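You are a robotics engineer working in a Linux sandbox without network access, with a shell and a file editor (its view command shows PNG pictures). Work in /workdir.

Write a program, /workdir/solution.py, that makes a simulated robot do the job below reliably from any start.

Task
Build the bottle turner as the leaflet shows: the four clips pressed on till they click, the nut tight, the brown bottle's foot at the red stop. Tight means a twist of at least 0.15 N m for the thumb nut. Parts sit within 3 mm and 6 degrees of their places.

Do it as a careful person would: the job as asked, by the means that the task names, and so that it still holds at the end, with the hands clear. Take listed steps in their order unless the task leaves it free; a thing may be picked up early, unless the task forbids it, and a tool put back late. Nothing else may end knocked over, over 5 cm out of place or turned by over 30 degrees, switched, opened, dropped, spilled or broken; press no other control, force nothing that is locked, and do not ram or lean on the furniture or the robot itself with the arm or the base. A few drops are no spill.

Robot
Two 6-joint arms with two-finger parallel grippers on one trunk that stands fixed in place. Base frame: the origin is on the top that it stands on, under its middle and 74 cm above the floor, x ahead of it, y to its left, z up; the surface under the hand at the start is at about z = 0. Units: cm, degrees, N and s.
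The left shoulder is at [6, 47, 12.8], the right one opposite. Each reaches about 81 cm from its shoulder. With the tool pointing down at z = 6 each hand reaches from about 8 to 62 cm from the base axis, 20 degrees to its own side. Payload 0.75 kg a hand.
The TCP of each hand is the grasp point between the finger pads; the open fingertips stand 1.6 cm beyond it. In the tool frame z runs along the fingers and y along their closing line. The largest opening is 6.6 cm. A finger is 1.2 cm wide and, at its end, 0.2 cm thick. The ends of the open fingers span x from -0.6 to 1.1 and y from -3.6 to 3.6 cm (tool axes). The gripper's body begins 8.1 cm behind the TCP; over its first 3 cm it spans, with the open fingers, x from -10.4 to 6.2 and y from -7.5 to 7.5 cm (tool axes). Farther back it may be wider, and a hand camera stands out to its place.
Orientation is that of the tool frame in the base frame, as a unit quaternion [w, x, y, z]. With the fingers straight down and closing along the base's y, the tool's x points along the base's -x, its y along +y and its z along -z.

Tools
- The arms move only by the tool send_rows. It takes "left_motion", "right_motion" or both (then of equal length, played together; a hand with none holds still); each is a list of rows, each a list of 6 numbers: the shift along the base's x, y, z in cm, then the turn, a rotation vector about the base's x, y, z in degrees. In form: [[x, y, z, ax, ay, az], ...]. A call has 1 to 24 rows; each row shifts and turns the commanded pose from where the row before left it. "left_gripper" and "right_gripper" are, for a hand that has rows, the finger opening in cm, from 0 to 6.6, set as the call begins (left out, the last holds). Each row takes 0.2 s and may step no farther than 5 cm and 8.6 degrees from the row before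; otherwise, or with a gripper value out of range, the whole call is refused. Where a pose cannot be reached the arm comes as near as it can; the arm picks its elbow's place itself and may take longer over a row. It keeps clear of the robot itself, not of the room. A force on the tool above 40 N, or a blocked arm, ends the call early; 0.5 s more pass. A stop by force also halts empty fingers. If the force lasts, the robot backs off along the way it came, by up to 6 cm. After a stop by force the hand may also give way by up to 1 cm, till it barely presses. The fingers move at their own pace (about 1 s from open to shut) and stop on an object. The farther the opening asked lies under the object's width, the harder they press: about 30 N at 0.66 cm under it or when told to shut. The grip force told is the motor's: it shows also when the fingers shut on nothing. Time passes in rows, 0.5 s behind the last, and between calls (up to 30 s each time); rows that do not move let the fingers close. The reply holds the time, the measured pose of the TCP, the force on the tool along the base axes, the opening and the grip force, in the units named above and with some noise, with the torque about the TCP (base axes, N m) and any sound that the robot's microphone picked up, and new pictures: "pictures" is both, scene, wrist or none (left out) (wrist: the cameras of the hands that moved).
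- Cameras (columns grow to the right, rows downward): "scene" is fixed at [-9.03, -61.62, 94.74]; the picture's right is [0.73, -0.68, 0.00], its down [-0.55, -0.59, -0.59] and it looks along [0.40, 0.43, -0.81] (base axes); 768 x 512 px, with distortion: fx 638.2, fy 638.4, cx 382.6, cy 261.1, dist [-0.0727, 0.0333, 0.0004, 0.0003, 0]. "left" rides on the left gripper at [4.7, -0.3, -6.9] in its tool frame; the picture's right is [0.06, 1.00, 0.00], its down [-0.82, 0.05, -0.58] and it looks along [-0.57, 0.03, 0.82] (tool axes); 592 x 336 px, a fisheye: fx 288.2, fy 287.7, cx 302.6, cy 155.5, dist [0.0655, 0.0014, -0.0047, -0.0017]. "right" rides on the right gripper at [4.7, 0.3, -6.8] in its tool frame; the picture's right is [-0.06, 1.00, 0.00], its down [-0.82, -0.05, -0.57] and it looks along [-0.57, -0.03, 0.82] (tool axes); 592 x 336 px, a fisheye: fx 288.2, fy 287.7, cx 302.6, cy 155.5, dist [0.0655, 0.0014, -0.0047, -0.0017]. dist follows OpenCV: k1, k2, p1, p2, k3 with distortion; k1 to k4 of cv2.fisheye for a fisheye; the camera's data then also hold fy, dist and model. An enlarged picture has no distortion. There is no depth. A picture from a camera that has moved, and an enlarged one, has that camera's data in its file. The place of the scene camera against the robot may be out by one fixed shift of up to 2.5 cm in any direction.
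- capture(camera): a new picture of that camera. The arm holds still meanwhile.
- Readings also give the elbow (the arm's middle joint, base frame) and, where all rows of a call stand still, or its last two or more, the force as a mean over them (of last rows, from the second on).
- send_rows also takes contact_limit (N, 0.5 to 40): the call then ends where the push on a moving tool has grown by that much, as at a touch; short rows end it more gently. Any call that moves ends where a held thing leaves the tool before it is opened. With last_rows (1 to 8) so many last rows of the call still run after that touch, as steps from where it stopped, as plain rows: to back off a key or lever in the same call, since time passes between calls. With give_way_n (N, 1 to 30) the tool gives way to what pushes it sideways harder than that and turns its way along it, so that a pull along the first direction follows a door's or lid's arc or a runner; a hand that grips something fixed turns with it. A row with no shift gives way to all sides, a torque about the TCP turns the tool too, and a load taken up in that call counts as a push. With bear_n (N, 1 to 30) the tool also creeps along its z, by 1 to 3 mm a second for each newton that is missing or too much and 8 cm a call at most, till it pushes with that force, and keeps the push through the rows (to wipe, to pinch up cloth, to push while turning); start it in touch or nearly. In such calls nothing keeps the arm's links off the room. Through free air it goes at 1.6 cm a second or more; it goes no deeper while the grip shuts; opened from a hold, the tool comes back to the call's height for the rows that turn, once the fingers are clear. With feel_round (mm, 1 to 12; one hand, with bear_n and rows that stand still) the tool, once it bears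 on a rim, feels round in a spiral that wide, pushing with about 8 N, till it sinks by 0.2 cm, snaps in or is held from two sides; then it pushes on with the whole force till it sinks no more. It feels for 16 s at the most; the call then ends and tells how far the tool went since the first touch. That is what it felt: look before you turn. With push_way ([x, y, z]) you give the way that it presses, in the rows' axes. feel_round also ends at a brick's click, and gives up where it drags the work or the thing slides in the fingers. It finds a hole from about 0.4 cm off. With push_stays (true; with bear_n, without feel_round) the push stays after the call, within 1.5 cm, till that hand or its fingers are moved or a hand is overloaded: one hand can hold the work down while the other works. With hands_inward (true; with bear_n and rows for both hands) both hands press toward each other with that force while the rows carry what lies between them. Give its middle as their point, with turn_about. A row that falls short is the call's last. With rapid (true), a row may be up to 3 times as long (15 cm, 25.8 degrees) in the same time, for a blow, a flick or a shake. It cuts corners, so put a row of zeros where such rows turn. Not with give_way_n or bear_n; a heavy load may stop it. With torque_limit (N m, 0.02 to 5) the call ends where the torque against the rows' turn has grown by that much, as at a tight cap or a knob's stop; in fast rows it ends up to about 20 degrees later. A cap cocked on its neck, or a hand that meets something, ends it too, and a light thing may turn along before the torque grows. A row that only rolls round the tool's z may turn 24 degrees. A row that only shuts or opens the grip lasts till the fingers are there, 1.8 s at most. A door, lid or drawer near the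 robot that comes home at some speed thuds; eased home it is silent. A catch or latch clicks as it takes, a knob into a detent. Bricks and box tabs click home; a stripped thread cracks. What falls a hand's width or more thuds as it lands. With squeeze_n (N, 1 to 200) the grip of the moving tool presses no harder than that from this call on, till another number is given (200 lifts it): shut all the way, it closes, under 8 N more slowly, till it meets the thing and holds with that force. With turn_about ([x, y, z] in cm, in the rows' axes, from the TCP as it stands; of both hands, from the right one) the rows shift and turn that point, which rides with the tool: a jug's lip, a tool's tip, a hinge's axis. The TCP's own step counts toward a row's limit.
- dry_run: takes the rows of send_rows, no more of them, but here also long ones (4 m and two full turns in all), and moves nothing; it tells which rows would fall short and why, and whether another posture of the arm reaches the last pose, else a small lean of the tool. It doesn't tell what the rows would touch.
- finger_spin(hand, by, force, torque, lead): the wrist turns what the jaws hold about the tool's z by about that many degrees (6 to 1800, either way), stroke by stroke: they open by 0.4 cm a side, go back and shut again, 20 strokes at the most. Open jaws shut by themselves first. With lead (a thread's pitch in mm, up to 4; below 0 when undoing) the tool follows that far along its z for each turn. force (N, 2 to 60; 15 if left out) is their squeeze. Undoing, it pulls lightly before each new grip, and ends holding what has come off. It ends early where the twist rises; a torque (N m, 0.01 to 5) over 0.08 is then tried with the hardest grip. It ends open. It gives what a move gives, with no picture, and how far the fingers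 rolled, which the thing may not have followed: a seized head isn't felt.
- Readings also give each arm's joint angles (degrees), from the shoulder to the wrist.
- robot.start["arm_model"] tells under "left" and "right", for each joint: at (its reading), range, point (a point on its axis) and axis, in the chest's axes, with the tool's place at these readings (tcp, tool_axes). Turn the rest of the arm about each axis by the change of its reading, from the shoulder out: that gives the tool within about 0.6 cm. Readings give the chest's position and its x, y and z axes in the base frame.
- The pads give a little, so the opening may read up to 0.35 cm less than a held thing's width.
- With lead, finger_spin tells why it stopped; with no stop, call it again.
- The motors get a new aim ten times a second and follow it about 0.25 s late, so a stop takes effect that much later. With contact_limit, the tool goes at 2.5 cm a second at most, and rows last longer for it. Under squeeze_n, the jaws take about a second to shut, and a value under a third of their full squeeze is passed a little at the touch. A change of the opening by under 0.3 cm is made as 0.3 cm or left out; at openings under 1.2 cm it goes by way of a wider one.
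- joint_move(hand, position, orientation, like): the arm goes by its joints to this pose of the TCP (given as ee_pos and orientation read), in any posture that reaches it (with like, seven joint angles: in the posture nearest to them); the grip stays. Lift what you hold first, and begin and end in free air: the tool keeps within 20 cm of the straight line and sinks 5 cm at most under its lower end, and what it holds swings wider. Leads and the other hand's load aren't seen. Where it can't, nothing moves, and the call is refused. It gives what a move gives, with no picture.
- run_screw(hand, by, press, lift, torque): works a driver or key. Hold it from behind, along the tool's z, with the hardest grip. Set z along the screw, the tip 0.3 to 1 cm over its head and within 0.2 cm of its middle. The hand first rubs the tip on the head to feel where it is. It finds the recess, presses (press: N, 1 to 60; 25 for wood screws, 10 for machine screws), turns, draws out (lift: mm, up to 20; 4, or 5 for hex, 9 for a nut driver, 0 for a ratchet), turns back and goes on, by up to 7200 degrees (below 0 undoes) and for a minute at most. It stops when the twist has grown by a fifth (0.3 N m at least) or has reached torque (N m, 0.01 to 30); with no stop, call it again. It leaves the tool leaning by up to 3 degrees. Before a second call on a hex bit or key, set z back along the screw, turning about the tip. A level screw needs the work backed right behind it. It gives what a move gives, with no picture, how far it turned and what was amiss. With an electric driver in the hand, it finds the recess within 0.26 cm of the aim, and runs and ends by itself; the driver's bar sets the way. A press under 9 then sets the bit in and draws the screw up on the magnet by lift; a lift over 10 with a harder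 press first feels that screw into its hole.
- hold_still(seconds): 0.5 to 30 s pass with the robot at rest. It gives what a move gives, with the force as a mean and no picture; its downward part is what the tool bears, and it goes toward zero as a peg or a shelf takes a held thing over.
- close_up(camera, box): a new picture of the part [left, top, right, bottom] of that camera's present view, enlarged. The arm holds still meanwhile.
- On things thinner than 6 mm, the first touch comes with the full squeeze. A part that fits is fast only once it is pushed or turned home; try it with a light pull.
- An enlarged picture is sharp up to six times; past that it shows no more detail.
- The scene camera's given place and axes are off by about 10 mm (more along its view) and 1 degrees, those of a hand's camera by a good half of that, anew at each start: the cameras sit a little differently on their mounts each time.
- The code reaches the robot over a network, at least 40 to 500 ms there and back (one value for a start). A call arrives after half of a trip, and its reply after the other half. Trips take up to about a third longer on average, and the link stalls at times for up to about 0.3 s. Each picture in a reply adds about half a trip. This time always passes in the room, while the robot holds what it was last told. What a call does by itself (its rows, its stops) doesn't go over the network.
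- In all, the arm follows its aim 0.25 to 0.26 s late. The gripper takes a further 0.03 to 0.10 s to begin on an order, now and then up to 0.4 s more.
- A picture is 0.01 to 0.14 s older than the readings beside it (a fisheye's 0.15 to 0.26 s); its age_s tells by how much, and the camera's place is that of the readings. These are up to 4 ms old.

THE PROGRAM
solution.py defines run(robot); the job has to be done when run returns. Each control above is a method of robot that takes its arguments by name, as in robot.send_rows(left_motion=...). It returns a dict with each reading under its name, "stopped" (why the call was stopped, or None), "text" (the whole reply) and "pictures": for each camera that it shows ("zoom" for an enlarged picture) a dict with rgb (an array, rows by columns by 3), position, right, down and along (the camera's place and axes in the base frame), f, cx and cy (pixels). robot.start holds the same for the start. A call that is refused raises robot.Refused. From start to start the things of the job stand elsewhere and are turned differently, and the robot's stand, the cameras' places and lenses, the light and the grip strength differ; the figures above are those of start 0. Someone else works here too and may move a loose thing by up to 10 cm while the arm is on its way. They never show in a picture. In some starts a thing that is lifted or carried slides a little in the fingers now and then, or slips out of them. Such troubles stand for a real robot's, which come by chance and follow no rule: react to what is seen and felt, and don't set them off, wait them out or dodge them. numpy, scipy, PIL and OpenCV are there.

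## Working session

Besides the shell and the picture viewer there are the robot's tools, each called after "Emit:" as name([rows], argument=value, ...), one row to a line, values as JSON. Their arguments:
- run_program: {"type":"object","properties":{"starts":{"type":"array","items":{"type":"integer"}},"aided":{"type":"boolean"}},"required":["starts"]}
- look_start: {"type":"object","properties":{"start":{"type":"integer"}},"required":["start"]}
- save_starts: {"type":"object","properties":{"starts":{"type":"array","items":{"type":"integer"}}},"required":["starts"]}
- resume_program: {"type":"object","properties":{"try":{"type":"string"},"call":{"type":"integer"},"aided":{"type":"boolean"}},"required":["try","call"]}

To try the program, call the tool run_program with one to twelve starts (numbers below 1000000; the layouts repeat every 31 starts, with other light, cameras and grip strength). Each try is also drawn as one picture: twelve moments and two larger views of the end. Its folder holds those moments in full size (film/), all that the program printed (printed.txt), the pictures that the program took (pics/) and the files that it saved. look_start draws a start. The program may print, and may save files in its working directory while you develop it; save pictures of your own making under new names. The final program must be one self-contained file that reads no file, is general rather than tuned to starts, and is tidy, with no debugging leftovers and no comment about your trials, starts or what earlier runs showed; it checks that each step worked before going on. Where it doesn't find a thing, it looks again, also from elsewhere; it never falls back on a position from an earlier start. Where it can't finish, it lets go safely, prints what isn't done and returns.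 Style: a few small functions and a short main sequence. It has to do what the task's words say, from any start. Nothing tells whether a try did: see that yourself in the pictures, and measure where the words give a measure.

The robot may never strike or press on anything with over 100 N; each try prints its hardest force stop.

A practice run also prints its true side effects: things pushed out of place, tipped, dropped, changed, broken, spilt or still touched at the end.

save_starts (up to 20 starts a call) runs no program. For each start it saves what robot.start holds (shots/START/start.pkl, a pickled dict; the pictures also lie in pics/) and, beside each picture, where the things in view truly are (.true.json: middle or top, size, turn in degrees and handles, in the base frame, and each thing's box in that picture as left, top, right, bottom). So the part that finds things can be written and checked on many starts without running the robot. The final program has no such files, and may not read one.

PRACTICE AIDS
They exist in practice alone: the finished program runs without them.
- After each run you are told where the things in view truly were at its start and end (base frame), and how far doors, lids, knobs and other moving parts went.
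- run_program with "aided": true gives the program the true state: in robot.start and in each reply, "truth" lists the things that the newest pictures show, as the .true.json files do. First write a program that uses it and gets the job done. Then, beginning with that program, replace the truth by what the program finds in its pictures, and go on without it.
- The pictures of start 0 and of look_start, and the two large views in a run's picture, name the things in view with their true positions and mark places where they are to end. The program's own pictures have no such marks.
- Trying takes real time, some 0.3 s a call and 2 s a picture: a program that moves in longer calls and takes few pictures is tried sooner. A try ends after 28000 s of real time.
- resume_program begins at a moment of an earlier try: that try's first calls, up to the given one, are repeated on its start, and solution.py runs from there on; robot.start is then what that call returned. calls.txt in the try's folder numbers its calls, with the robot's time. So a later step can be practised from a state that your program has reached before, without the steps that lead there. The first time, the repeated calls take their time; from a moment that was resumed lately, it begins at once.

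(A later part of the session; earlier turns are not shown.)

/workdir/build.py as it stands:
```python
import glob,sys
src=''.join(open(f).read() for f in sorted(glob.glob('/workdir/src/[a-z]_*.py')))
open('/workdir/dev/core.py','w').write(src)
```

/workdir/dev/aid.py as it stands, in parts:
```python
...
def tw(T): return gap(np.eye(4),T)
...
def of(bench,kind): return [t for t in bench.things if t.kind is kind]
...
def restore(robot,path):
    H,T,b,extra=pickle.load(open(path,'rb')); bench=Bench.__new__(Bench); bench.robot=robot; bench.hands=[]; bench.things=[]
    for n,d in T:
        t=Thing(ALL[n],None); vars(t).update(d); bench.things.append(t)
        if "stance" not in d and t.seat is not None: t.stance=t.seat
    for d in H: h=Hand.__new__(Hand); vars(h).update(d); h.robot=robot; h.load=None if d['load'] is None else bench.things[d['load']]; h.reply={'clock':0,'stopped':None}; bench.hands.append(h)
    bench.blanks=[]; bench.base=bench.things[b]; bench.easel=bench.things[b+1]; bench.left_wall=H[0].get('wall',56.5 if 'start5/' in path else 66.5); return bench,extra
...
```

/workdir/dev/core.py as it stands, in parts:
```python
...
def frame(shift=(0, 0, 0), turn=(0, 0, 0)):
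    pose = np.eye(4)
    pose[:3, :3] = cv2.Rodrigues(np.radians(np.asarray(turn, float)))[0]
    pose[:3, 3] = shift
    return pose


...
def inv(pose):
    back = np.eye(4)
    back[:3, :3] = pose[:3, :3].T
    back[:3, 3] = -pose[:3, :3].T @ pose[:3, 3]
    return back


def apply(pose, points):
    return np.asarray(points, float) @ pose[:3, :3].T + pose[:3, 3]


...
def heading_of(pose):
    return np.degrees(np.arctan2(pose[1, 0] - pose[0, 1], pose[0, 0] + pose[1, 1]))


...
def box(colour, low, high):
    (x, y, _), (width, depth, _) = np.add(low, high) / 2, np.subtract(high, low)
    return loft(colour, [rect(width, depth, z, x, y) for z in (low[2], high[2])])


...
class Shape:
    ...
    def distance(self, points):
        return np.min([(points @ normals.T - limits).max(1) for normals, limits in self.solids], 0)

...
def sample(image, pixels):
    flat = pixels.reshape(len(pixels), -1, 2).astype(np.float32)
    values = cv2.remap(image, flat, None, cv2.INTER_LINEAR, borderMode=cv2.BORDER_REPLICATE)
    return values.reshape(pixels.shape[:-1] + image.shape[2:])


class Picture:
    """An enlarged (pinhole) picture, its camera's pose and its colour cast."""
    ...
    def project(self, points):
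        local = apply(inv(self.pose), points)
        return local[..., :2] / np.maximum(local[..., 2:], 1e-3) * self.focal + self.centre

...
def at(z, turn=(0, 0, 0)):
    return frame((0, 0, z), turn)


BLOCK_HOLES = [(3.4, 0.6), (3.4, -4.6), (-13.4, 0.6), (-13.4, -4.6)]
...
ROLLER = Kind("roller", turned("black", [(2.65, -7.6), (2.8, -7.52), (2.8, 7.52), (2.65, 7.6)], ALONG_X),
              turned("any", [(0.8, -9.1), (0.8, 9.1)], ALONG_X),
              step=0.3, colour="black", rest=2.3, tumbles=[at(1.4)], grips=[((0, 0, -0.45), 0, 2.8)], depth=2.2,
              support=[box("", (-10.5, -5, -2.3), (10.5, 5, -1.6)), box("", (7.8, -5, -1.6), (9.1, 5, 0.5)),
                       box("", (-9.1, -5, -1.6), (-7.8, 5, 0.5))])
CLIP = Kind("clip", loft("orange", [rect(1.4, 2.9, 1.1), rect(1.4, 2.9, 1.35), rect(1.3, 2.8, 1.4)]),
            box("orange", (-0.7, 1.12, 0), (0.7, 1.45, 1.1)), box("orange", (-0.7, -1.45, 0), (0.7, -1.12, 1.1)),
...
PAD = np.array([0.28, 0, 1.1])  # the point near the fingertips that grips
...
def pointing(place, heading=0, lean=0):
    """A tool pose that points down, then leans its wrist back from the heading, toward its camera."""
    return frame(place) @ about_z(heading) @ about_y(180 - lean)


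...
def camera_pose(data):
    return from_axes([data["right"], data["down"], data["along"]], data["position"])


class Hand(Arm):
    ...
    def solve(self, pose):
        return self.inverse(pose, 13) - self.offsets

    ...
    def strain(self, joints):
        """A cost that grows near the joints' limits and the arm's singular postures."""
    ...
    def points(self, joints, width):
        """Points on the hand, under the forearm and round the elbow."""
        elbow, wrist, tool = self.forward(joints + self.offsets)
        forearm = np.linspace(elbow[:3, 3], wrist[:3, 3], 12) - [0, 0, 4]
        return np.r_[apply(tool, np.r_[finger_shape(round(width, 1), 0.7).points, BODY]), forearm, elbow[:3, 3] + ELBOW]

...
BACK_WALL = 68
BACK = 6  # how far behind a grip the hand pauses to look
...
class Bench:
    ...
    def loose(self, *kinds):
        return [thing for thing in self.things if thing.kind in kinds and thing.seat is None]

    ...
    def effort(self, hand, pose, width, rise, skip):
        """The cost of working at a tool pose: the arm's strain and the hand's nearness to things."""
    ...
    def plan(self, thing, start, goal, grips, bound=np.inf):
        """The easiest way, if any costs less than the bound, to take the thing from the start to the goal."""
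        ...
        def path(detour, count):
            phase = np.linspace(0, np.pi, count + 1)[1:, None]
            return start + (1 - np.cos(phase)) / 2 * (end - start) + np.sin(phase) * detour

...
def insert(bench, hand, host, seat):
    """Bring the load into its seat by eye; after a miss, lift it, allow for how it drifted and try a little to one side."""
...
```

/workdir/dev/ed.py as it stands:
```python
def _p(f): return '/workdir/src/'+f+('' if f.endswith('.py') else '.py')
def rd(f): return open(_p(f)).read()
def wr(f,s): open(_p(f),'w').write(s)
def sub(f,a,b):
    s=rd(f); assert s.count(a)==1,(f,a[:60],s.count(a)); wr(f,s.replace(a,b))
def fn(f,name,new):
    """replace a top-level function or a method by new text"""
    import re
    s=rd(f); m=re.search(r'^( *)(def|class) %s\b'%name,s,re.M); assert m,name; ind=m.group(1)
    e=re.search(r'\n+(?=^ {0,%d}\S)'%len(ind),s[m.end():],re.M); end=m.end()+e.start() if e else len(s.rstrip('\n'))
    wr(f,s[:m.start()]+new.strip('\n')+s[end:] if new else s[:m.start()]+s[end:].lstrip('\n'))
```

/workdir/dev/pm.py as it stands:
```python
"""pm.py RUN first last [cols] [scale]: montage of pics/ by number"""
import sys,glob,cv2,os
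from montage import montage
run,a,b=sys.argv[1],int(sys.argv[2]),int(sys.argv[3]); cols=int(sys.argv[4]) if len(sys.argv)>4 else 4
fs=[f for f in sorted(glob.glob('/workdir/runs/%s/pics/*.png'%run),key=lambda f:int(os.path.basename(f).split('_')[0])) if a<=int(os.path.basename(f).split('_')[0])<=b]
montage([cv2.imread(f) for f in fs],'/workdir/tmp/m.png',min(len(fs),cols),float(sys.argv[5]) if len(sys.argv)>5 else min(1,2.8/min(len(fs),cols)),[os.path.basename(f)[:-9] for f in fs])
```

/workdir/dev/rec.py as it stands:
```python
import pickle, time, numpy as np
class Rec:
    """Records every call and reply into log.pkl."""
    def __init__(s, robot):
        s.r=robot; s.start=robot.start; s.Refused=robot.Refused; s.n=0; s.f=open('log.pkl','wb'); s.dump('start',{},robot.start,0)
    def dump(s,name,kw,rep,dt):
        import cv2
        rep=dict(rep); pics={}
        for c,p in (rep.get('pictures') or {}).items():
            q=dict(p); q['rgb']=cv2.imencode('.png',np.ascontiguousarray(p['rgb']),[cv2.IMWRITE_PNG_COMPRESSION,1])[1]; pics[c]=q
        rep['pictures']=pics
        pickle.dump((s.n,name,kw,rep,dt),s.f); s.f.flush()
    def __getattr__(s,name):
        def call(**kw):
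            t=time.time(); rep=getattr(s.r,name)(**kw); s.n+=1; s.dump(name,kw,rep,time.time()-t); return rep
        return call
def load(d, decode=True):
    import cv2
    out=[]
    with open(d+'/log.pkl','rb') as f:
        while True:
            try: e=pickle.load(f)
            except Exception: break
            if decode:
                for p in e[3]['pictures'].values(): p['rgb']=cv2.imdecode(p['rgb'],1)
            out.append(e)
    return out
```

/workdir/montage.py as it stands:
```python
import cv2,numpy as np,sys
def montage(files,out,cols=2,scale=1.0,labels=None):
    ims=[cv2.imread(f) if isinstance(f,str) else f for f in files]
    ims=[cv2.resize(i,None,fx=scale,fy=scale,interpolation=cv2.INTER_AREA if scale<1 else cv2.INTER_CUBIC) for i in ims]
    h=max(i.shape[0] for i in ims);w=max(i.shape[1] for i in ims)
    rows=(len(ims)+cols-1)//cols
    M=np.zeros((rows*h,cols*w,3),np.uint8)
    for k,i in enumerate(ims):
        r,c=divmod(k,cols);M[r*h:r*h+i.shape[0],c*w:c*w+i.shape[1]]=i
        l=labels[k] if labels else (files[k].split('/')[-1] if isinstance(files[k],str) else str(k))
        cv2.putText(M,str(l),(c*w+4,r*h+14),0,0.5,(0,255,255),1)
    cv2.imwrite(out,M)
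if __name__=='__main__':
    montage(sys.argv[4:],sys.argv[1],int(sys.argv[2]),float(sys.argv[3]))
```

View /workdir/runs/069_start411/film.png

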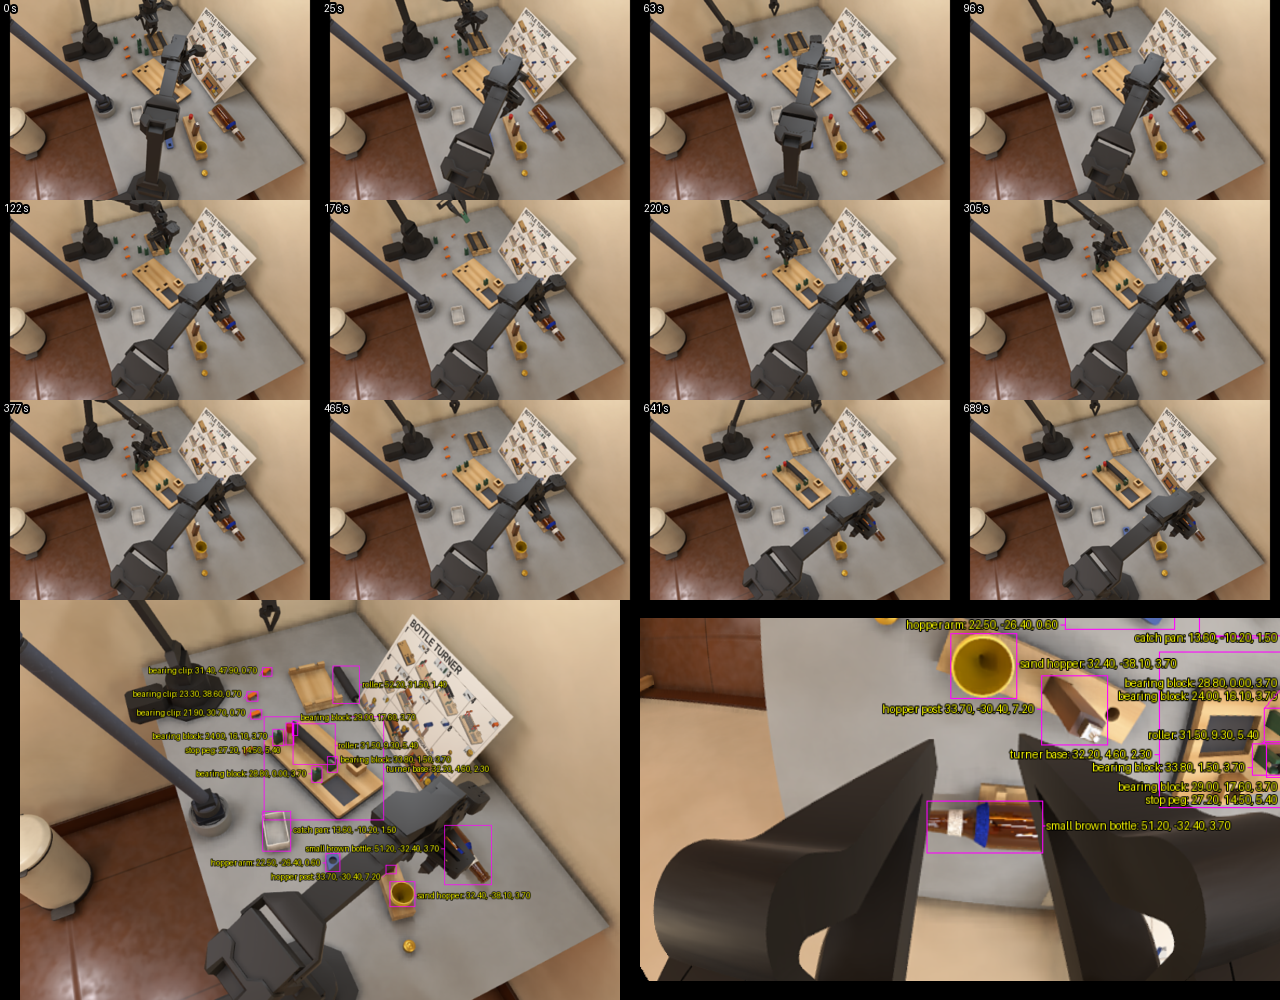

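```bash
cd /workdir/dev; python3 pm.py 069_start411 464 513 5 .5; sed -n '385,469p' ../runs/069_start411/calls.txt | awk '{printf "%s:%s:%s ",$1,$2,$4}'; cat ../runs/069_start411/pics/513_zoom.json
```

```text
385:530.7:send_rows 386:532.6:send_rows 387:533.5:joint_move 388:538.2:send_rows 389:538.3:close_up 390:540.5:joint_move 391:545.3:send_rows 392:545.4:close_up 393:547.4:send_rows 394:547.5:close_up 395:549.0:send_rows 396:550.2:send_rows 397:551.6:send_rows 398:553.4:send_rows 399:554.2:joint_move 400:559.9:send_rows 401:561.3:send_rows 402:561.4:close_up 403:563.1:send_rows 404:563.2:close_up 405:564.6:send_rows 406:564.6:close_up 407:566.1:send_rows 408:566.8:send_rows 409:567.6:send_rows 410:568.4:send_rows 411:569.2:send_rows 412:570.1:send_rows 413:570.9:send_rows 414:571.7:send_rows 415:572.5:send_rows 416:574.0:send_rows 417:575.6:send_rows 418:575.7:close_up 419:577.3:send_rows 420:579.3:send_rows 421:579.3:close_up 422:581.2:joint_move 423:586.0:send_rows 424:586.1:close_up 425:588.3:send_rows 426:588.4:close_up 427:590.2:send_rows 428:591.4:send_rows 429:592.8:send_rows 430:594.5:send_rows 431:595.3:joint_move 432:598.6:send_rows 433:599.5:joint_move 434:603.7:send_rows 435:603.8:close_up 436:607.1:send_rows 437:607.9:joint_move 438:612.1:send_rows 439:612.2:close_up 440:615.6:send_rows 441:616.4:joint_move 442:622.1:send_rows 443:622.2:close_up 444:624.5:joint_move 445:629.9:send_rows 446:629.9:close_up 447:632.3:joint_move 448:637.6:send_rows 449:637.6:close_up 450:641.3:send_rows 451:642.1:joint_move 452:647.9:send_rows 453:648.0:close_up 454:651.7:send_rows 455:652.5:joint_move 456:658.1:send_rows 457:658.2:close_up 458:660.8:joint_move 459:666.2:send_rows 460:666.2:close_up 461:669.8:send_rows 462:670.6:joint_move 463:676.3:send_rows 464:676.4:close_up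 465:678.4:joint_move 466:684.2:send_rows 467:686.5:send_rows 468:687.3:joint_move 469:688.9:send_rows {"position": [47.83, 32.74, 27.14], "right": [0.225, 0.9738, 0.0326], "down": [0.7844, -0.2009, 0.5869], "along": [0.5781, -0.1065, -0.809], "f": 246.1, "cx": 301.0, "cy": 276.1, "age_s": 0.17}
```

View /workdir/tmp/m.png

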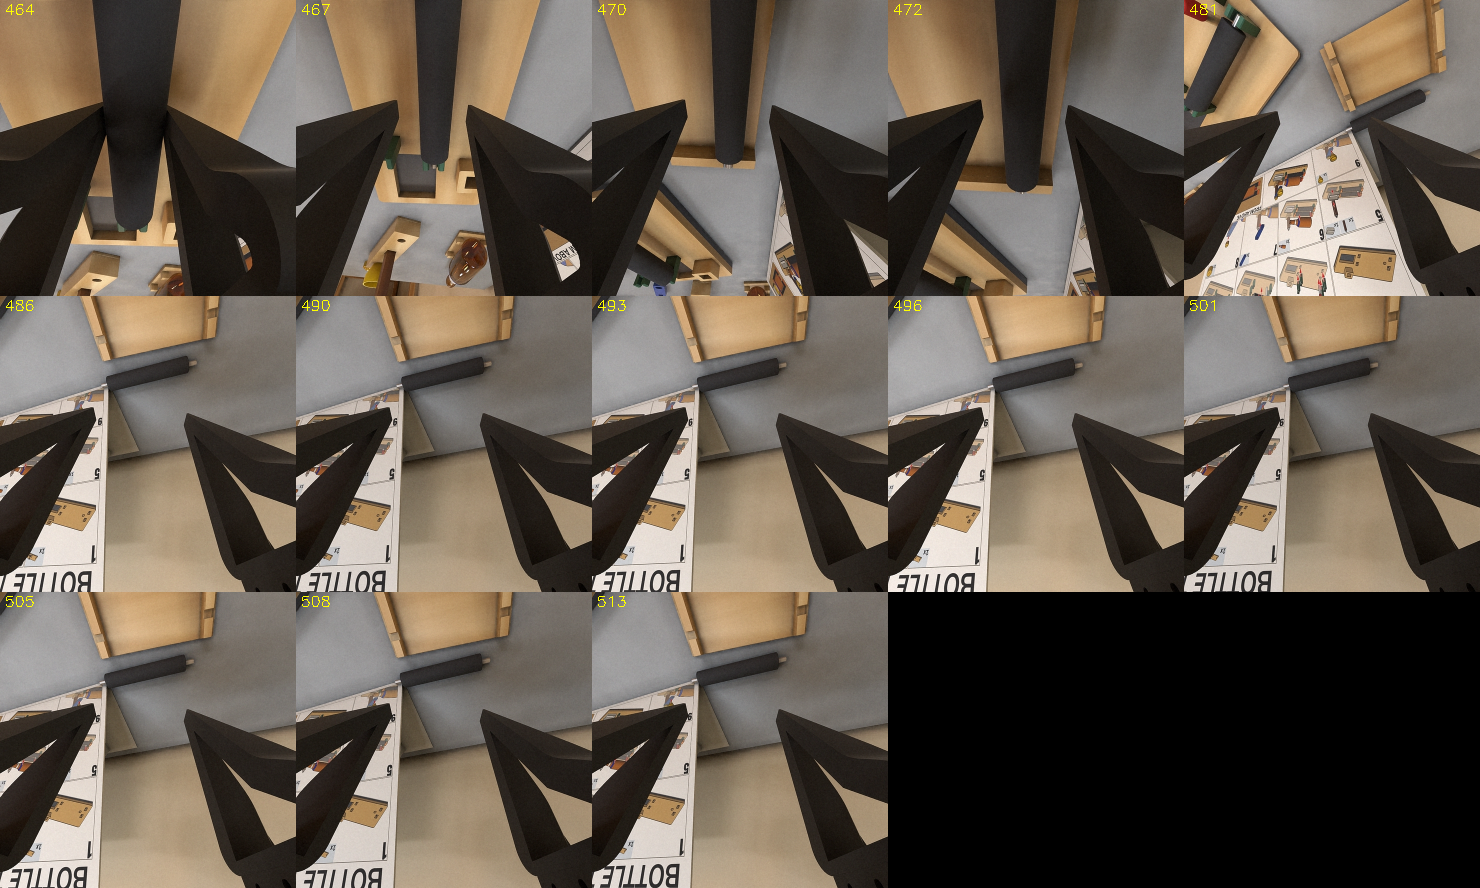

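```bash
cd /workdir/dev; grep SAVED ../runs/066_start318/out.txt | sed -n 7,11p; cat > c22.py <<'EOF'
from aid import *
import re
n=[l.split()[2] for l in open('../runs/066_start318/out.txt') if 'SAVED' in l and l.split()[3]=='8'][0]
bench,_=restore(None,'../runs/066_start318/state_%s.pkl'%n)
print(tw(bench.base.pose),tw(bench.easel.pose),bench.left_wall,[h.shoulder for h in bench.hands])
r=bench.loose(ROLLER)[0]; print([(tw(t.pose),tw(t.home)) for t in of(bench,ROLLER)])
r.pose=frame((52.2+r.home[0,3]-46.1,31.5+r.home[1,3]-34.4,1.4),(0,0,-92)); goal=bench.base.pose@frame((-5,-4.6,5.4))
print(bench.plan(r,r.pose,goal,ROLLER.grips).cost)
h=bench.hands[0]
for x in (0,3,5,-3,-5):
 for lean in range(-54,61,18):
  for turn in ROLLER.turns:
    pose=r.pose@turn@pointing((x,0,-.45),0,lean)@frame(-PAD); out=[]
    for each in (pose,pose@at(-BACK)):
        j=h.solve(each); pts=h.points(j,4.4); g={'table':pts[:,2].min(),'wall':BACK_WALL-pts[:,0].max()}
        for t in bench.things:
            if t is not r and t.pose is not None: g[t.kind.name]=min(g.get(t.kind.name,9),t.kind.shape.distance(apply(inv(t.pose),pts)).min())
            if t.home is not None: g['sup']=min(g.get('sup',9),t.kind.support.shape.distance(apply(inv(t.home),pts)).min())
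        out.append('%.1f '%h.strain(j)+' '.join('%s %.2f'%kv for kv in g.items() if kv[1]<1.2))
    if x==0 or bench.effort(h,pose,4.4,1,r)<9: print(x,lean,round(heading_of(turn)),'%.1f'%bench.effort(h,pose,4.4,1,r),out)
EOF
python3 c22.py
```

```text
== SAVED 166 6 mount 327.0 122.0
== SAVED 200 7 mount 334.1 381.3
== SAVED 236 8 mount 435.9 390.7
== SAVED 270 9 fit_clip 482.3 390.7
== SAVED 310 10 fit_clip 545.9 390.7
[ 32.11   4.2    0.     0.     0.   -73.74] [52.47  2.2   0.    0.    0.    1.33] 67.00999999999999 [array([ 5.99, 47.01, 12.8 ]), array([  5.99, -46.99,  12.8 ])]
[(array([46.33, 34.25,  2.3 ,  0.  ,  0.  , 84.69]), array([46.33, 34.25,  2.3 ,  0.  ,  0.  , 84.69])), (array([ 31.28,   9.17,   5.4 ,   0.  ,   0.  , -73.74]), array([39.68, 34.77,  2.18,  0.18, -0.07, 85.  ]))]
inf
0 -54 0 inf ['0.0 table -5.08 easel -5.16 sup -0.44', '1.5 table -1.56 easel -4.46 sup 1.02']
0 -54 180 inf ['0.0 table -5.08 sup -0.35', '0.0 table -1.56']
0 -36 0 inf ['0.0 table -0.11 easel -3.50 sup -0.30', '0.0 easel -2.59']
0 -36 180 inf ['0.0 table -0.11 sup -0.30', '0.0 ']
0 -18 0 inf ['0.0 table 0.37 easel -1.02 sup -0.33', '0.0 easel -1.26']
0 -18 180 inf ['0.1 table 0.37 sup -0.33', '0.1 ']
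0 0 0 inf ['0.0 table 0.50 easel 0.82 sup -0.20', '0.0 ']
0 0 180 inf ['0.1 table 0.50 sup -0.20', '0.1 ']
0 18 0 inf ['0.0 table 0.37 sup -0.33', '0.0 ']
0 18 180 inf ['0.1 table 0.37 easel -0.48 sup -0.33', '0.1 easel -1.13']
0 36 0 inf ['0.1 table 0.29 sup -0.29', '0.1 ']
0 36 180 inf ['0.1 table 0.29 easel -3.36 sup -0.29', '0.1 easel -2.45']
0 54 0 inf ['0.1 table 0.28 sup -0.28', '0.1 ']
0 54 180 inf ['0.1 table 0.28 easel -4.95 sup -0.32', '1.2 easel -4.26 sup 1.01']
```

```bash
cd /workdir; for r in runs/0{46,49,54,55,58,62,66}_*; do grep -h "^LOST" $r/out.txt | sed "s|^|${r##*/} |"; done | sed -E 's/ +/ /g' | cut -c1-170; grep -h "slipped" runs/059_*/printed.txt runs/069_*/printed.txt | sort | uniq -c; ls -d runs/0{46,49,54,55,58,62,66}_* | wc -l
cat > dev/c23.py <<'EOF'
from aid import *
import json
d=json.load(open('../runs/069_start411/pics/486_zoom.json')); im=cv2.imread('../runs/069_start411/pics/486_zoom.png')
for n in (481,470):
    d=json.load(open('../runs/069_start411/pics/%d_zoom.json'%n)); im=cv2.imread('../runs/069_start411/pics/%d_zoom.png'%n); d['rgb']=im
    pic=Picture(d,camera_pose(d),(0,0)); outs=[]
    for z in (0.7,2.8):
        F=frame((42.9,34.65,z),(0,0,-95)); g=np.stack(np.meshgrid(np.arange(-14,14,.05),np.arange(-12,12,.05),[0],indexing='xy'),-1)[:,:,0]
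        w=sample(im,pic.project(apply(F,g))).copy()
        for k in range(0,560,20): w[:,k][::4]=0
        for k in range(0,480,20): w[k][::4]=0
        outs.append(w)
    if n==481: cv2.imwrite('../tmp/m.png',np.hstack(outs))
EOF
cd dev; python3 c23.py
```

```text
046_start112 LOST clip [31.85 27.13 12.16] None 
046_start112 LOST clip [23.69 27.31 12.66] None heard: snap
046_start112 LOST clip [23.83 27.15 12.59] None heard: snap
046_start112 LOST hopper [ 23.53 -26.94 12.3 ] None 
046_start119 LOST roller [53.67 39.21 6.49] stopped in row 6 (left hand): the held thing left the tool; the commanded pose is now the measured one 
046_start121 LOST roller [52.61 33.59 17.94] stopped in row 6 (left hand): the held thing left the tool; the commanded pose is now the measured one 
054_start144 LOST thumb nut [ 14.83 -31.66 3.69] stopped in row 5 (right hand): the held thing left the tool; the commanded pose is now the measured one 
055_start148 LOST hopper arm [ 24.49 -52.58 3.98] stopped in row 5 (right hand): the held thing left the tool; the commanded pose is now the measured one 
055_start168 LOST roller [29.55 12.95 11.5 ] None 
062_start300 LOST hopper arm [ 25.88 -48.06 4.52] stopped in row 6 (right hand): the held thing left the tool; the commanded pose is now the measured one 
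066_start320 LOST thumb nut [36.01 -0.58 18.6 ] None 
      4 Setback: the roller slipped out of the fingers.
78
```

View /workdir/tmp/m.png

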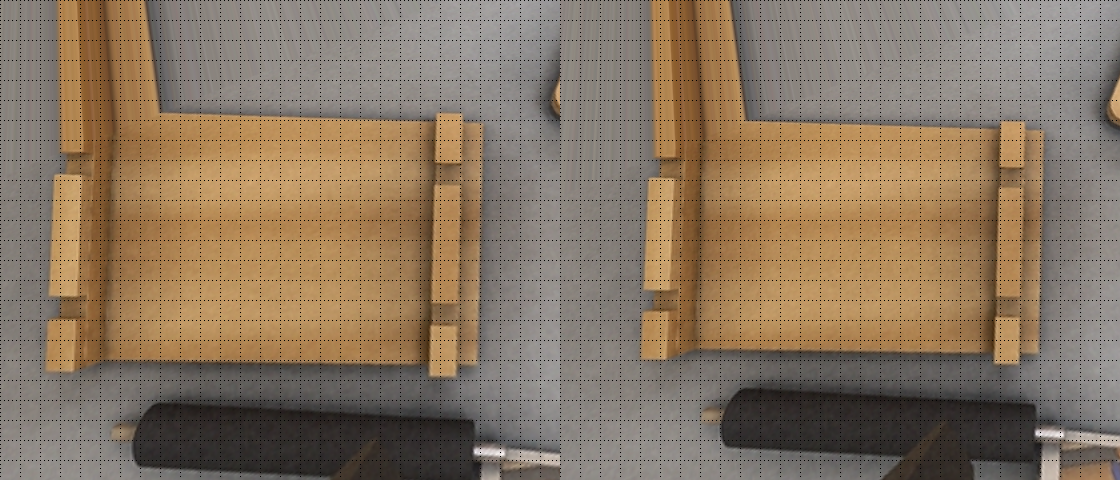

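```bash
cd /workdir; cat > /tmp/e2.py <<'EOF'
import sys; sys.path.insert(0,'/workdir/dev')
from ed import *
sub('c_parts','''grips=[((0, 0, -0.45), 0, 2.8)], depth=2.2,
              support=[box("", (-10.5, -5, -2.3), (10.5, 5, -1.6)), box("", (7.8, -5, -1.6), (9.1, 5, 0.5)),
                       box("", (-9.1, -5, -1.6), (-7.8, 5, 0.5))])''','''grips=[((0, 0, -0.45), 0, 2.8)], depth=2.2,
              spare_grips=[((x, 0, 0), 0, 2.8) for x in (0, -4, 4)],
              support=[box("", (-10.5, -3.2, -2.3), (10.5, 3.2, -1.6)), box("", (7.8, -3.2, -1.6), (9.1, 3.2, 0.5)),
                       box("", (-9.1, -3.2, -1.6), (-7.8, 3.2, 0.5))])''')
EOF
python3 /tmp/e2.py; python3 build.py; cd dev; python3 c22.py | head -4; cd ..; for r in runs/0{58,62,66}_*; do grep -h JUDGE $r/out.txt | sed -E "s/JUDGE.mm. [0-9]+//; s/(pan|peg) [^;]*;?//g; s/ y-?[0-9]+//g; s/-0/0/g; s/bloc/B/g; s/clip/C/g; s/roll/R/g; s/ +/ /g; s|^|${r##*_start}|"; done
```

```text
[ 32.11   4.2    0.     0.     0.   -73.74] [52.47  2.2   0.    0.    0.    1.33] 67.00999999999999 [array([ 5.99, 47.01, 12.8 ]), array([  5.99, -46.99,  12.8 ])]
[(array([46.33, 34.25,  2.3 ,  0.  ,  0.  , 84.69]), array([46.33, 34.25,  2.3 ,  0.  ,  0.  , 84.69])), (array([ 31.28,   9.17,   5.4 ,   0.  ,   0.  , -73.74]), array([39.68, 34.77,  2.18,  0.18, -0.07, 85.  ]))]
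0.6098977531112982
0 -54 0 inf ['0.0 table -5.08 easel -5.16 sup -0.32', '1.5 table -1.56 easel -4.46 sup 1.11']
156 B 0,1,0 t2; B 0,-1,0 t0; B 0,-1,0 t0; B 0,0,0 t0; R -1,1,0 t14; R 1,-1,0 t11; bott -1,0,0 t3; post -1,0,0 t1; arm -1,-1,-1 t1; hopp 0,-1,-1 t1; C 0,2,0 t2; C 0,-1,0 t0; C -1,0,0 t0
157 B 1,0,0 t2; B 0,-1,1 t3; B 0,1,0 t0; B 0,0,0 t0; R 2,1,0 t13; R 2,-1,0 t8; bott -1,0,-1 t4; post 1,-2,0 t1; arm -1,-2,-1 t1; hopp -1,-2,-1 t1; C 0,1,0 t0; C 0,1,0 t2; C 0,-3,0 t3 !!
158 B 0,0,0 t0; B 0,0,0 t0; B -1,0,0 t1; B 0,1,1 t4; R 1,2,0 t8; R 2,-1,0 t12; bott 1,1,0 t4; post -1,-1,0 t1; arm 0,-2,-1 t1; hopp -1,-1,-1 t1; C 0,2,0 t4; C 0,0,0 t0; C 0,-1,0 t1
159 B -1,-1,1 t4; B 0,1,0 t0; B 0,1,0 t1; B 0,1,0 t0; R 1,2,0 t13; R 1,-1,0 t8; bott 0,0,-1 t4; post 1,-1,0 t1; arm 0,-2,-1 t1; hopp -1,-2,-1 t1; C 0,1,0 t1; C -1,-2,0 t4; C 0,1,0 t0
160 B 0,0,0 t0; B 0,0,0 t0; B 0,-1,0 t2; B -1,2,1 t4; R 1,-1,0 t13; R -1,2,0 t6; bott 0,1,-1 t3; post 0,-1,0 t1; arm 0,-1,-1 t1; hopp 0,-1,-1 t1; C -1,4,0 t4 !!; C 0,0,0 t0; C 0,-1,0 t2
161 B 0,0,0 t0; B 0,1,1 t4; B -1,0,0 t0; B 0,-1,0 t3; R 1,-1,0 t8; R -1,1,0 t15; bott -1,0,-1 t4; post -1,-1,0 t1; arm 0,-2,-1 t1; hopp 0,-1,-1 t1; C -1,3,0 t4; C 0,0,0 t0; C 0,-2,0 t3
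162 B 0,0,0 t0; B 1,-1,0 t0; B 1,2,1 t4; B 1,0,0 t1; R 0,2,0 t14; R 1,-1,0 t9; bott 0,1,-1 t5; post 0,0,0 t1; arm 0,-1,-1 t1; hopp 1,-1,-1 t1; C 0,3,0 t4 !!; C 0,-1,0 t1; C 1,-1,0 t0
163 B 0,0,0 t0; B 0,0,1 t4; B -1,-2,1 t4; B 0,1,0 t0; R 2,1,0 t56; R 1,-2,0 t11; bott 1,0,-1 t8; post 0,-1,0 t1; arm -1,-3,-1 t1; hopp -1,-2,-1 t1; C 0,-3,0 t4 !!; C 1,2,0 t4; C 0,1,-1 t0
164 B 0,-1,0 t0; B -1,0,1 t4; B 0,1,1 t4; B 0,-1,1 t4; R 1,2,0 t10; R 2,-2,0 t11; bott 0,0,-1 t8; post 0,-1,0 t1; arm 0,-2,-1 t1; hopp -1,-2,-1 t1; C 1,-3,0 t4 !!; C -1,2,0 t4; C 0,1,0 t4
165 B 0,-1,0 t0; B 0,0,0 t2; B 0,1,0 t0; B 0,-1,0 t0; R 2,1,0 t14; R 1,-1,0 t10; bott -1,0,0 t2; post 0,-2,0 t1; arm -1,-2,-1 t1; hopp -1,-3,-1 t1; C -1,1,-1 t2; C 0,-1,-1 t0; C 0,-1,-1 t0
166 B -1,-1,0 t0; B 0,0,0 t1; B 0,-1,0 t0; B 0,1,1 t4; R 0,1,0 t15; R 2,-2,0 t13; bott 1,0,-1 t4; post 0,-1,0 t1; arm -1,-2,-1 t1; hopp -1,-1,-1 t1; C 0,-1,0 t0; C 0,3,0 t4; C 0,-1,0 t1
167 B 0,1,1 t4; B 0,0,0 t0; B 0,-1,0 t0; B 0,-1,0 t0; R 0,1,0 t16; R 2,-1,0 t12; bott 0,1,0 t2; post 0,-1,0 t1; arm 0,-2,-1 t1; hopp -1,-1,-1 t1; C 0,2,0 t4; C 0,0,0 t0; C 0,-1,0 t0
161 B -1,0,0 t0; B 0,0,0 t1; B 0,0,0 t0; B 0,0,0 t0; R 2,-1,0 t10; R 0,1,0 t13; bott -2,0,0 t3; post -1,-1,0 t1; arm -1,-1,-1 t1; hopp -1,-1,-1 t1; C 0,1,0 t1; C 0,0,0 t0; C 0,0,0 t0
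202 B -1,1,0 t0; B -1,-2,1 t3; B 0,0,0 t2; B 0,1,0 t0; R -2,2,0 t13; R -1,-1,0 t8; bott 0,0,-1 t3; post 0,-2,0 t1; arm 0,-2,-1 t1; hopp -1,-3,-1 t1; C 0,1,0 t2; C -1,1,0 t0; C -1,-3,0 t3 !!
203 B 1,-1,0 t0; B 0,-1,0 t0; B 1,0,0 t0; B 0,1,0 t1; R 1,0,0 t13; R 1,-2,0 t10; bott 0,0,0 t3; post 0,-1,0 t1; arm 0,-1,-1 t1; hopp 0,-1,-1 t1; C 1,0,-1 t0; C 0,2,-1 t1; C 1,-1,-1 t0
205 B 0,-1,0 t1; B 0,1,0 t0; B 0,2,0 t0; B 0,1,1 t4; R 0,2,0 t8; R 1,0,0 t12; bott 1,1,0 t4; post 1,-1,0 t1; arm 0,-2,-1 t1; hopp -1,-1,-1 t1; C 0,-1,0 t1; C 0,1,0 t0; C 0,2,0 t4
300 B 0,-1,0 t0; B 1,-2,0 t0; B 0,-1,0 t0; B 0,1,1 t4; R -2,1,0 t16; R 1,-1,0 t10; bott 0,1,0 t3; post -1,0,0 t1; arm 0,-1,-1 t1; hopp 0,-1,-1 t1; C 0,-1,0 t0; C 0,3,0 t4 !!; C 0,-1,0 t0
301 B -1,0,0 t0; B 0,1,1 t4; B -1,-1,0 t3; B -1,2,1 t4; R 1,3,0 t29; R 1,-1,0 t14; bott -1,0,-1 t2; post 0,-2,0 t1; arm 0,-2,-1 t1; hopp -2,-3,-1 t1 !!; C -1,-3,0 t3 !!; C -1,3,0 t4; C 0,3,0 t4
318 B 0,0,0 t0; B 0,0,1 t4; B 0,-2,1 t4; B 0,1,0 t0; R -1,2,0 t15; R 0,-1,0 t30; bott -1,-1,-1 t3; post 1,-2,0 t1; arm 0,-3,-1 t1 !!; hopp -1,-3,-1 t1 !!; C 0,-3,0 t4 !!; C 1,2,0 t4; C 0,1,-1 t0
319 B 0,-1,0 t0; B 0,-1,0 t0; B 0,0,0 t0; B 0,-1,0 t0; R -1,1,0 t12; R 1,-2,0 t55; bott 0,0,0 t15; post 0,-1,0 t1; arm 0,-2,-1 t1; hopp -1,-2,-1 t1; C 0,-1,0 t0; C 0,0,0 t0; C 0,-1,0 t0
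320 B 0,-1,1 t3; B 0,0,0 t1; B 0,1,0 t0; B 0,0,0 t0; R 0,1,0 t13; R 1,-2,0 t8; bott -1,0,-1 t3; post 0,-2,0 t1; arm 0,-3,-1 t1 !!; hopp -1,-3,-1 t1; C 0,0,-1 t1; C 0,1,-1 t0; C -1,-3,0 t3 !!
322 B 0,1,1 t4; B 0,0,0 t0; B 0,-1,0 t2; B 0,-1,0 t0; R 1,1,0 t4; R 1,-2,0 t11; bott -1,0,-1 t0; post 0,-1,0 t1; arm 0,-2,-1 t1; hopp -1,-1,-1 t1; C 0,2,0 t4; C 0,0,0 t0; C 0,-2,0 t2
327 B 0,1,0 t0; B 0,1,0 t0; B -1,-1,0 t0; B 0,0,0 t3; R 2,2,0 t14; R 1,-1,0 t11; bott 0,0,0 t4; post 0,-2,0 t1; arm 0,-3,-1 t1; hopp 0,-3,-1 t1 !!; C -1,-1,0 t0; C 0,2,0 t3; C 0,1,0 t0
328 B 0,0,0 t0; B 0,-1,0 t0; B 0,0,0 t0; B 0,0,0 t0; R 1,0,0 t11; R 2,-1,0 t11; bott 1,0,0 t3; post 0,-1,0 t1; arm 0,-2,-1 t1; hopp -1,-3,-1 t1 !!; C 0,0,0 t0; C 0,0,0 t0; C 0,0,0 t0
330 B -1,-1,0 t0; B 1,0,0 t2; B 0,2,0 t0; B 0,1,0 t0; R 1,2,0 t14; R 1,-1,0 t11; bott 1,0,0 t3; post 0,-1,0 t1; arm 0,-3,-1 t1 !!; hopp 0,-3,-1 t1; C 0,2,0 t0; C 1,1,0 t2; C -1,-1,0 t0
332 B -1,0,0 t0; B 0,1,0 t2; B -1,-1,1 t4; B 0,1,0 t0; R 1,2,0 t32; R 1,-1,0 t15; bott 1,0,-1 t5; post 0,-2,0 t1; arm 1,-2,-1 t1; hopp 0,-3,-1 t1; C -1,-3,0 t4 !!; C 0,1,0 t0; C -1,2,0 t2
335 B -1,-1,1 t4; B -1,1,0 t0; B 0,2,0 t0; B -1,1,1 t4; R 1,3,0 t14; R -1,-2,0 t29; bott 1,0,-1 t4; post 0,-2,0 t1; arm 0,-3,-1 t1 !!; hopp 0,-3,-1 t1 !!; C -1,2,0 t4; C 0,2,-1 t0; C -1,-4,0 t4 !!
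336 B 0,0,0 t0; B 1,0,0 t0; B 0,0,0 t0; B 0,0,0 t0; R -2,1,0 t11; R -345,64,-10 t11 !!; bott 323,244,-50 t0 !!; post 239,-8,-7 t0 !!; arm 311,-60,-128 t0 !!; hopp 315,85,-109 t0 !!; C -261,-193,-54 t0 !!; C -124,-243,-54 t0 !!; C 10,-233,-54 t0 !!
338 B 0,2,0 t0; B -1,1,0 t0; B -1,1,0 t2; B -1,-1,1 t4; R 0,2,0 t9; R 0,-1,0 t15; bott 0,0,-1 t5; post 0,-1,0 t1; arm 1,-2,-1 t1; hopp 0,-2,-1 t1; C -1,2,0 t2; C -1,1,0 t0; C 0,2,0 t0
340 B 0,1,0 t0; B 0,0,0 t0; B 0,2,0 t0; B 1,1,0 t2; R 2,1,0 t13; R 0,-1,0 t10; bott 0,1,0 t3; post 1,-1,0 t1; arm 0,-2,-1 t1; hopp -1,-2,-1 t1; C 1,2,-1 t2; C 0,2,-1 t0; C 0,0,-1 t0
```

```bash
cd /workdir/dev; cat > c24.py <<'EOF'
"""when do the blocks tilt"""
from aid import *
from rec import load
import sys
for run in sorted(sum((glob.glob('../runs/%s_start*'%b) for b in sys.argv[1:]),[])):
    steps=[(int(l.split()[2]),l.split()[3]) for l in open(run+'/out.txt') if 'SAVED' in l]
    last={}; out=[]; B=None
    for e in load(run):
        T=e[3].get('truth') if isinstance(e[3],dict) else None
        if not T: continue
        b=[t for t in T if t['name']=='turner base']
        if b: B=frame([*b[0]['centre'][:2],0],[0,0,b[0]['yaw']])
        if B is None: continue
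        step=[s for n,s in steps if n<=e[0]][-1:] ; step=int(step[0]) if step else 0
        if step<7: continue
        for t in T:
            if t['name']=='bearing block':
                c=apply(inv(B),t['centre']); k=int(np.argmin([np.linalg.norm(c[:2]-h) for h in BLOCK_HOLES]))
                if abs(t['tilt']-last.get(k,0))>=1: out.append('s%d@%d:%s=%d'%(step,e[0],'ABCD'[k],t['tilt'])); last[k]=t['tilt']
    print(run[-8:],' '.join(out))
EOF
python3 c24.py 066 062
```

```text
start161 s7@235:A=1 s7@235:C=1 s7@236:A=0 s7@236:C=0 s7@237:A=1 s7@239:A=0 s8@269:D=1 s8@271:B=1 s8@272:D=0 s8@272:B=0 s9@301:D=1 s9@303:D=2 s9@304:D=0 s9@314:D=1 s9@315:D=0 s10@341:C=2 s10@343:C=0 s10@353:C=1 s10@354:C=0 s10@355:C=1 s10@356:C=2 s10@357:C=0 s11@396:B=1 s11@397:B=0 s11@399:B=2 s11@400:B=1 s11@401:B=0 s12@448:A=1 s12@451:A=0 s15@562:C=1 s15@563:C=0 s17@680:B=1 s17@706:A=1 s17@706:B=0
start202 s9@306:D=1 s9@307:D=0 s10@351:C=1 s10@352:C=0 s10@353:C=1 s10@354:C=2 s10@355:C=0 s12@460:A=1 s12@461:A=0 s12@463:A=2 s12@464:A=0 s15@575:D=1 s15@575:B=4 s15@576:D=0 s15@576:B=0 s15@577:D=1 s15@577:B=3 s16@614:D=0 s17@692:A=1 s17@764:A=2
start203 s8@260:D=1 s8@262:D=0 s9@291:D=1 s9@293:D=3 s9@294:D=0 s9@304:D=2 s9@305:D=1 s9@306:D=0 s9@307:D=1 s9@308:D=0 s9@309:D=1 s9@310:D=0 s10@342:C=2 s10@345:C=0 s10@355:C=1 s10@356:C=0 s10@357:C=1 s10@358:C=2 s10@359:C=1 s10@360:C=0 s11@382:B=1 s11@387:B=3 s11@388:B=0 s11@398:B=1 s11@400:B=0 s11@401:B=1 s12@403:B=0 s12@445:A=1 s12@446:A=0 s12@447:A=1 s12@448:A=2 s12@450:A=0 s17@708:B=1 s17@735:A=1 s17@773:B=0
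start205 s9@315:D=3 s9@317:D=0 s9@327:D=1 s9@328:D=0 s9@330:D=1 s9@331:D=0 s10@354:C=2 s10@356:C=0 s10@368:C=1 s10@369:C=2 s10@371:C=1 s10@372:C=0 s11@398:B=2 s11@399:B=3 s11@400:B=2 s11@402:B=0 s11@419:B=1 s12@420:B=0 s12@448:A=4 s12@449:A=0 s12@464:A=2 s12@465:A=1 s12@466:A=3 s12@467:A=4 s13@468:A=0 s15@577:B=1 s16@621:A=1 s16@623:B=0 s17@681:A=2 s17@724:A=3 s17@759:A=4 s17@786:B=1
start300 s7@243:C=1 s7@243:A=1 s7@244:C=0 s7@244:A=0 s7@245:A=1 s7@247:A=0 s8@282:D=1 s8@283:D=0 s9@312:D=1 s9@314:B=1 s9@314:D=5 s9@315:B=0 s9@315:D=0 s9@325:D=1 s9@328:D=6 s9@329:D=0 s10@356:C=1 s10@360:C=0 s10@370:C=1 s10@371:C=0 s10@372:C=1 s10@373:C=5 s10@374:C=0 s11@399:B=1 s11@401:B=0 s11@415:B=1 s11@416:B=0 s11@417:B=1 s11@418:B=0 s12@471:A=1 s12@474:A=3 s12@475:A=0 s12@487:A=2 s12@490:A=0 s15@610:B=2 s15@610:D=1 s15@610:C=1 s15@611:D=0 s15@611:C=0 s16@665:A=1 s17@693:B=1 s17@725:A=2 s17@746:B=0 s17@753:A=3 s17@804:A=4
start301 s7@271:C=1 s7@272:A=1 s7@273:A=3 s7@273:C=2 s7@274:A=0 s7@274:C=1 s7@276:C=0 s7@278:A=1 s7@279:A=0 s8@309:D=1 s8@310:D=0 s9@338:D=1 s9@340:D=0 s9@350:D=1 s9@351:D=0 s10@394:C=1 s10@395:C=0 s10@397:C=1 s10@399:C=0 s11@435:B=1 s11@436:B=0 s11@439:B=1 s11@440:B=0 s12@484:A=1 s12@485:A=2 s12@486:A=0 s12@496:A=1 s12@497:A=0 s12@500:A=3 s12@500:C=1 s13@501:A=0 s13@501:C=0 s15@616:A=2 s15@616:C=1 s15@617:A=3 s15@617:C=2 s15@618:C=3 s15@619:B=2 s15@619:C=4 s16@684:A=4 s17@813:B=3
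start318 s7@230:C=1 s7@231:C=0 s9@304:D=1 s9@305:D=0 s9@307:D=1 s9@309:D=0 s10@331:C=1 s10@333:C=0 s10@343:C=1 s10@346:C=3 s10@347:C=1 s10@348:C=0 s11@387:B=1 s11@388:B=0 s11@389:B=1 s12@390:B=0 s12@415:A=2 s12@417:A=1 s12@419:A=0 s12@429:A=1 s12@431:A=3 s12@432:A=4 s12@433:A=0 s15@540:B=1 s15@541:A=2 s15@541:B=3 s16@641:A=3 s17@722:A=4 s17@767:B=4
start319 s8@271:B=1 s8@272:B=0 s9@301:D=2 s9@303:D=0 s9@313:D=1 s9@314:D=0 s9@315:D=1 s9@317:D=0 s10@341:C=1 s10@343:C=0 s10@353:C=1 s10@354:C=0 s11@393:B=1 s11@394:B=0 s12@450:A=1 s12@451:A=0 s12@452:A=1 s12@453:A=0 s15@566:A=1 s15@566:B=4 s15@567:A=0 s15@583:D=1 s15@584:D=0 s15@584:B=3 s15@585:B=1 s15@586:B=0
start320 s9@293:D=1 s9@297:D=0 s9@307:D=1 s9@308:D=0 s9@310:D=1 s9@311:D=0 s10@346:C=1 s10@348:C=0 s10@349:C=1 s10@350:C=0 s11@389:B=1 s11@392:B=0 s11@394:B=1 s11@395:B=0 s12@436:A=1 s12@437:A=0 s12@449:A=1 s12@450:A=0 s15@569:B=1 s15@587:B=0 s15@587:A=1 s15@588:A=0 s15@590:B=2 s15@590:A=1 s15@590:D=2 s16@623:D=1 s16@629:A=0 s16@631:D=0 s17@725:B=3 s17@761:A=1
start322 s7@230:A=1 s7@230:C=1 s7@231:A=0 s7@231:C=0 s8@269:B=1 s8@270:B=0 s8@271:B=1 s8@272:B=0 s9@311:D=1 s9@313:D=0 s9@315:D=1 s9@316:D=0 s10@337:C=1 s10@338:C=2 s10@339:C=1 s10@341:C=0 s10@351:C=1 s10@353:C=0 s10@354:C=1 s10@355:C=0 s11@380:B=1 s11@382:B=0 s11@398:B=5 s11@399:B=1 s11@400:B=0 s12@427:A=1 s12@429:A=0 s12@439:A=1 s12@441:A=0 s12@442:A=1 s13@444:A=0 s16@598:B=1 s16@601:D=1 s16@602:B=2 s17@640:B=3 s17@659:D=0 s17@670:B=4 s17@676:A=1 s17@700:B=3 s17@708:A=2 s17@717:A=3 s17@717:C=1 s17@723:A=4 s17@723:B=2 s17@745:C=0
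start327 s7@242:A=1 s7@244:A=0 s7@246:A=1 s7@248:A=0 s8@280:D=1 s8@281:D=0 s9@309:D=1 s9@311:D=0 s9@321:D=1 s9@322:D=0 s9@323:D=1 s9@324:D=0 s10@349:C=3 s10@350:C=2 s10@352:C=0 s10@362:C=1 s10@363:C=0 s10@365:C=1 s10@366:C=0 s11@390:B=1 s11@392:B=0 s11@403:B=1 s11@406:B=0 s12@453:A=3 s12@456:A=0 s12@466:A=1 s12@467:A=0 s12@468:A=1 s12@469:A=0 s15@581:B=1 s17@668:B=0 s17@698:A=1 s17@758:A=2 s19@823:A=3
start328 s8@281:D=1 s8@282:D=0 s9@322:D=1 s9@323:D=0 s9@325:D=2 s9@326:D=0 s10@357:C=1 s10@360:C=0 s10@370:C=1 s10@371:C=0 s12@453:A=1 s12@454:A=0 s15@566:B=1 s15@567:B=0 s15@568:A=1 s15@569:A=0
start330 s7@234:A=1 s7@234:C=1 s7@235:A=0 s7@236:C=0 s8@265:D=1 s8@266:B=1 s8@268:B=0 s8@268:D=0 s9@296:D=2 s9@298:D=0 s9@312:D=1 s9@313:D=0 s10@337:C=1 s10@340:C=0 s10@350:C=1 s10@352:C=0 s10@353:C=1 s10@355:C=0 s11@379:B=1 s11@380:B=2 s11@381:B=0 s11@397:B=1 s11@399:B=3 s11@400:B=1 s11@401:B=0 s12@426:A=1 s12@428:A=0 s12@444:A=1 s12@446:A=0 s15@569:B=1 s15@570:A=2 s15@570:C=1 s15@587:B=2 s15@587:A=4 s15@587:C=2 s15@588:B=0 s15@588:A=0 s15@588:C=0 s15@592:B=1 s16@631:B=0 s17@713:A=1 s17@789:A=2
start332 s9@419:D=1 s9@422:D=0 s9@432:D=1 s9@433:D=0 s9@435:D=1 s9@436:D=0 s10@460:C=3 s10@462:C=4 s10@463:C=2 s10@465:C=0 s10@480:C=1 s10@481:C=0 s11@507:B=2 s11@509:B=0 s11@521:B=1 s11@522:B=0 s12@565:A=1 s12@566:A=3 s12@567:A=2 s12@569:A=0 s12@581:A=1 s12@583:A=0 s15@696:C=1 s15@697:C=0 s15@698:D=3 s15@698:A=3 s15@698:B=5 s15@698:C=3 s15@699:D=0 s15@699:B=1 s15@699:C=4 s15@700:A=4 s15@700:B=0 s15@701:B=1 s15@701:C=3 s15@720:B=0 s15@721:A=0 s15@721:C=0 s15@722:A=2 s15@722:C=3 s15@723:A=1 s15@723:C=2 s15@724:D=1 s15@724:B=1 s15@724:C=1 s16@785:D=0 s16@787:C=0 s16@789:B=2 s17@851:A=0 s17@851:B=3 s17@876:B=4 s17@905:A=1 s17@959:A=2
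start335 s7@238:C=1 s7@240:C=0 s7@240:A=1 s7@241:A=0 s9@301:D=2 s9@303:D=0 s9@313:D=1 s9@314:D=0 s9@316:D=2 s9@317:D=0 s10@362:C=1 s10@363:C=0 s11@403:B=1 s11@405:B=3 s11@406:B=0 s12@462:A=1 s12@464:A=0 s12@474:A=1 s12@475:A=0 s12@476:A=1 s12@477:A=2 s13@480:A=0 s15@591:B=1 s15@591:D=1 s15@592:D=0 s15@593:B=2 s15@593:C=1 s15@593:A=2 s17@686:C=0 s17@702:A=3 s17@708:B=3 s17@735:B=4 s17@775:A=4
start336 s7@262:A=1 s7@266:A=0 s7@268:A=1 s7@269:A=0 s7@281:C=1 s7@282:C=2 s7@283:C=4 s7@284:C=3 s7@285:C=2 s7@286:C=1 s7@290:C=0 s8@315:B=1 s8@316:B=2 s8@319:B=1 s8@320:B=0 s8@323:B=1 s8@325:B=0 s8@332:B=1 s8@334:B=0 s8@335:B=1 s8@338:B=0 s8@340:B=1 s8@343:B=0 s8@355:B=1 s8@356:B=0 s8@358:B=1 s8@359:B=0 s8@374:B=1 s8@376:B=0 s8@377:B=1 s8@379:B=0 s8@381:B=2 s8@383:B=0
start338 s7@250:C=2 s7@251:A=1 s7@252:C=1 s7@253:C=0 s7@253:A=0 s7@254:C=1 s7@254:A=1 s7@255:C=0 s7@255:A=0 s8@284:D=1 s8@284:B=1 s8@286:D=0 s8@286:B=0 s9@315:D=1 s9@318:D=0 s9@328:D=1 s9@329:D=0 s10@357:C=1 s10@358:C=0 s10@368:C=1 s10@369:C=0 s10@370:C=1 s10@371:C=0 s11@395:B=1 s11@397:B=0 s11@410:B=1 s11@411:B=0 s11@414:B=1 s12@415:B=0 s12@458:A=1 s12@460:A=0 s12@474:A=1 s12@475:A=0 s12@476:A=1 s12@477:A=0 s12@478:A=1 s13@479:A=0 s15@580:A=1 s15@597:A=3 s15@598:A=2 s15@599:A=0 s15@599:B=1 s15@600:B=0 s15@601:A=2 s15@601:B=1 s16@636:A=1 s17@683:B=2 s17@693:A=0 s17@699:B=3 s17@713:B=4 s17@739:A=1 s17@803:A=2
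start340 s8@264:D=1 s8@266:D=0 s8@267:D=1 s8@267:B=1 s8@268:D=0 s8@268:B=0 s9@295:D=1 s9@297:D=0 s10@336:C=1 s10@338:C=0 s10@348:C=1 s10@349:C=0 s10@350:C=1 s10@353:C=0 s11@398:B=1 s12@400:B=0 s12@462:A=1 s12@463:A=0 s17@717:A=1 s19@820:A=2
```

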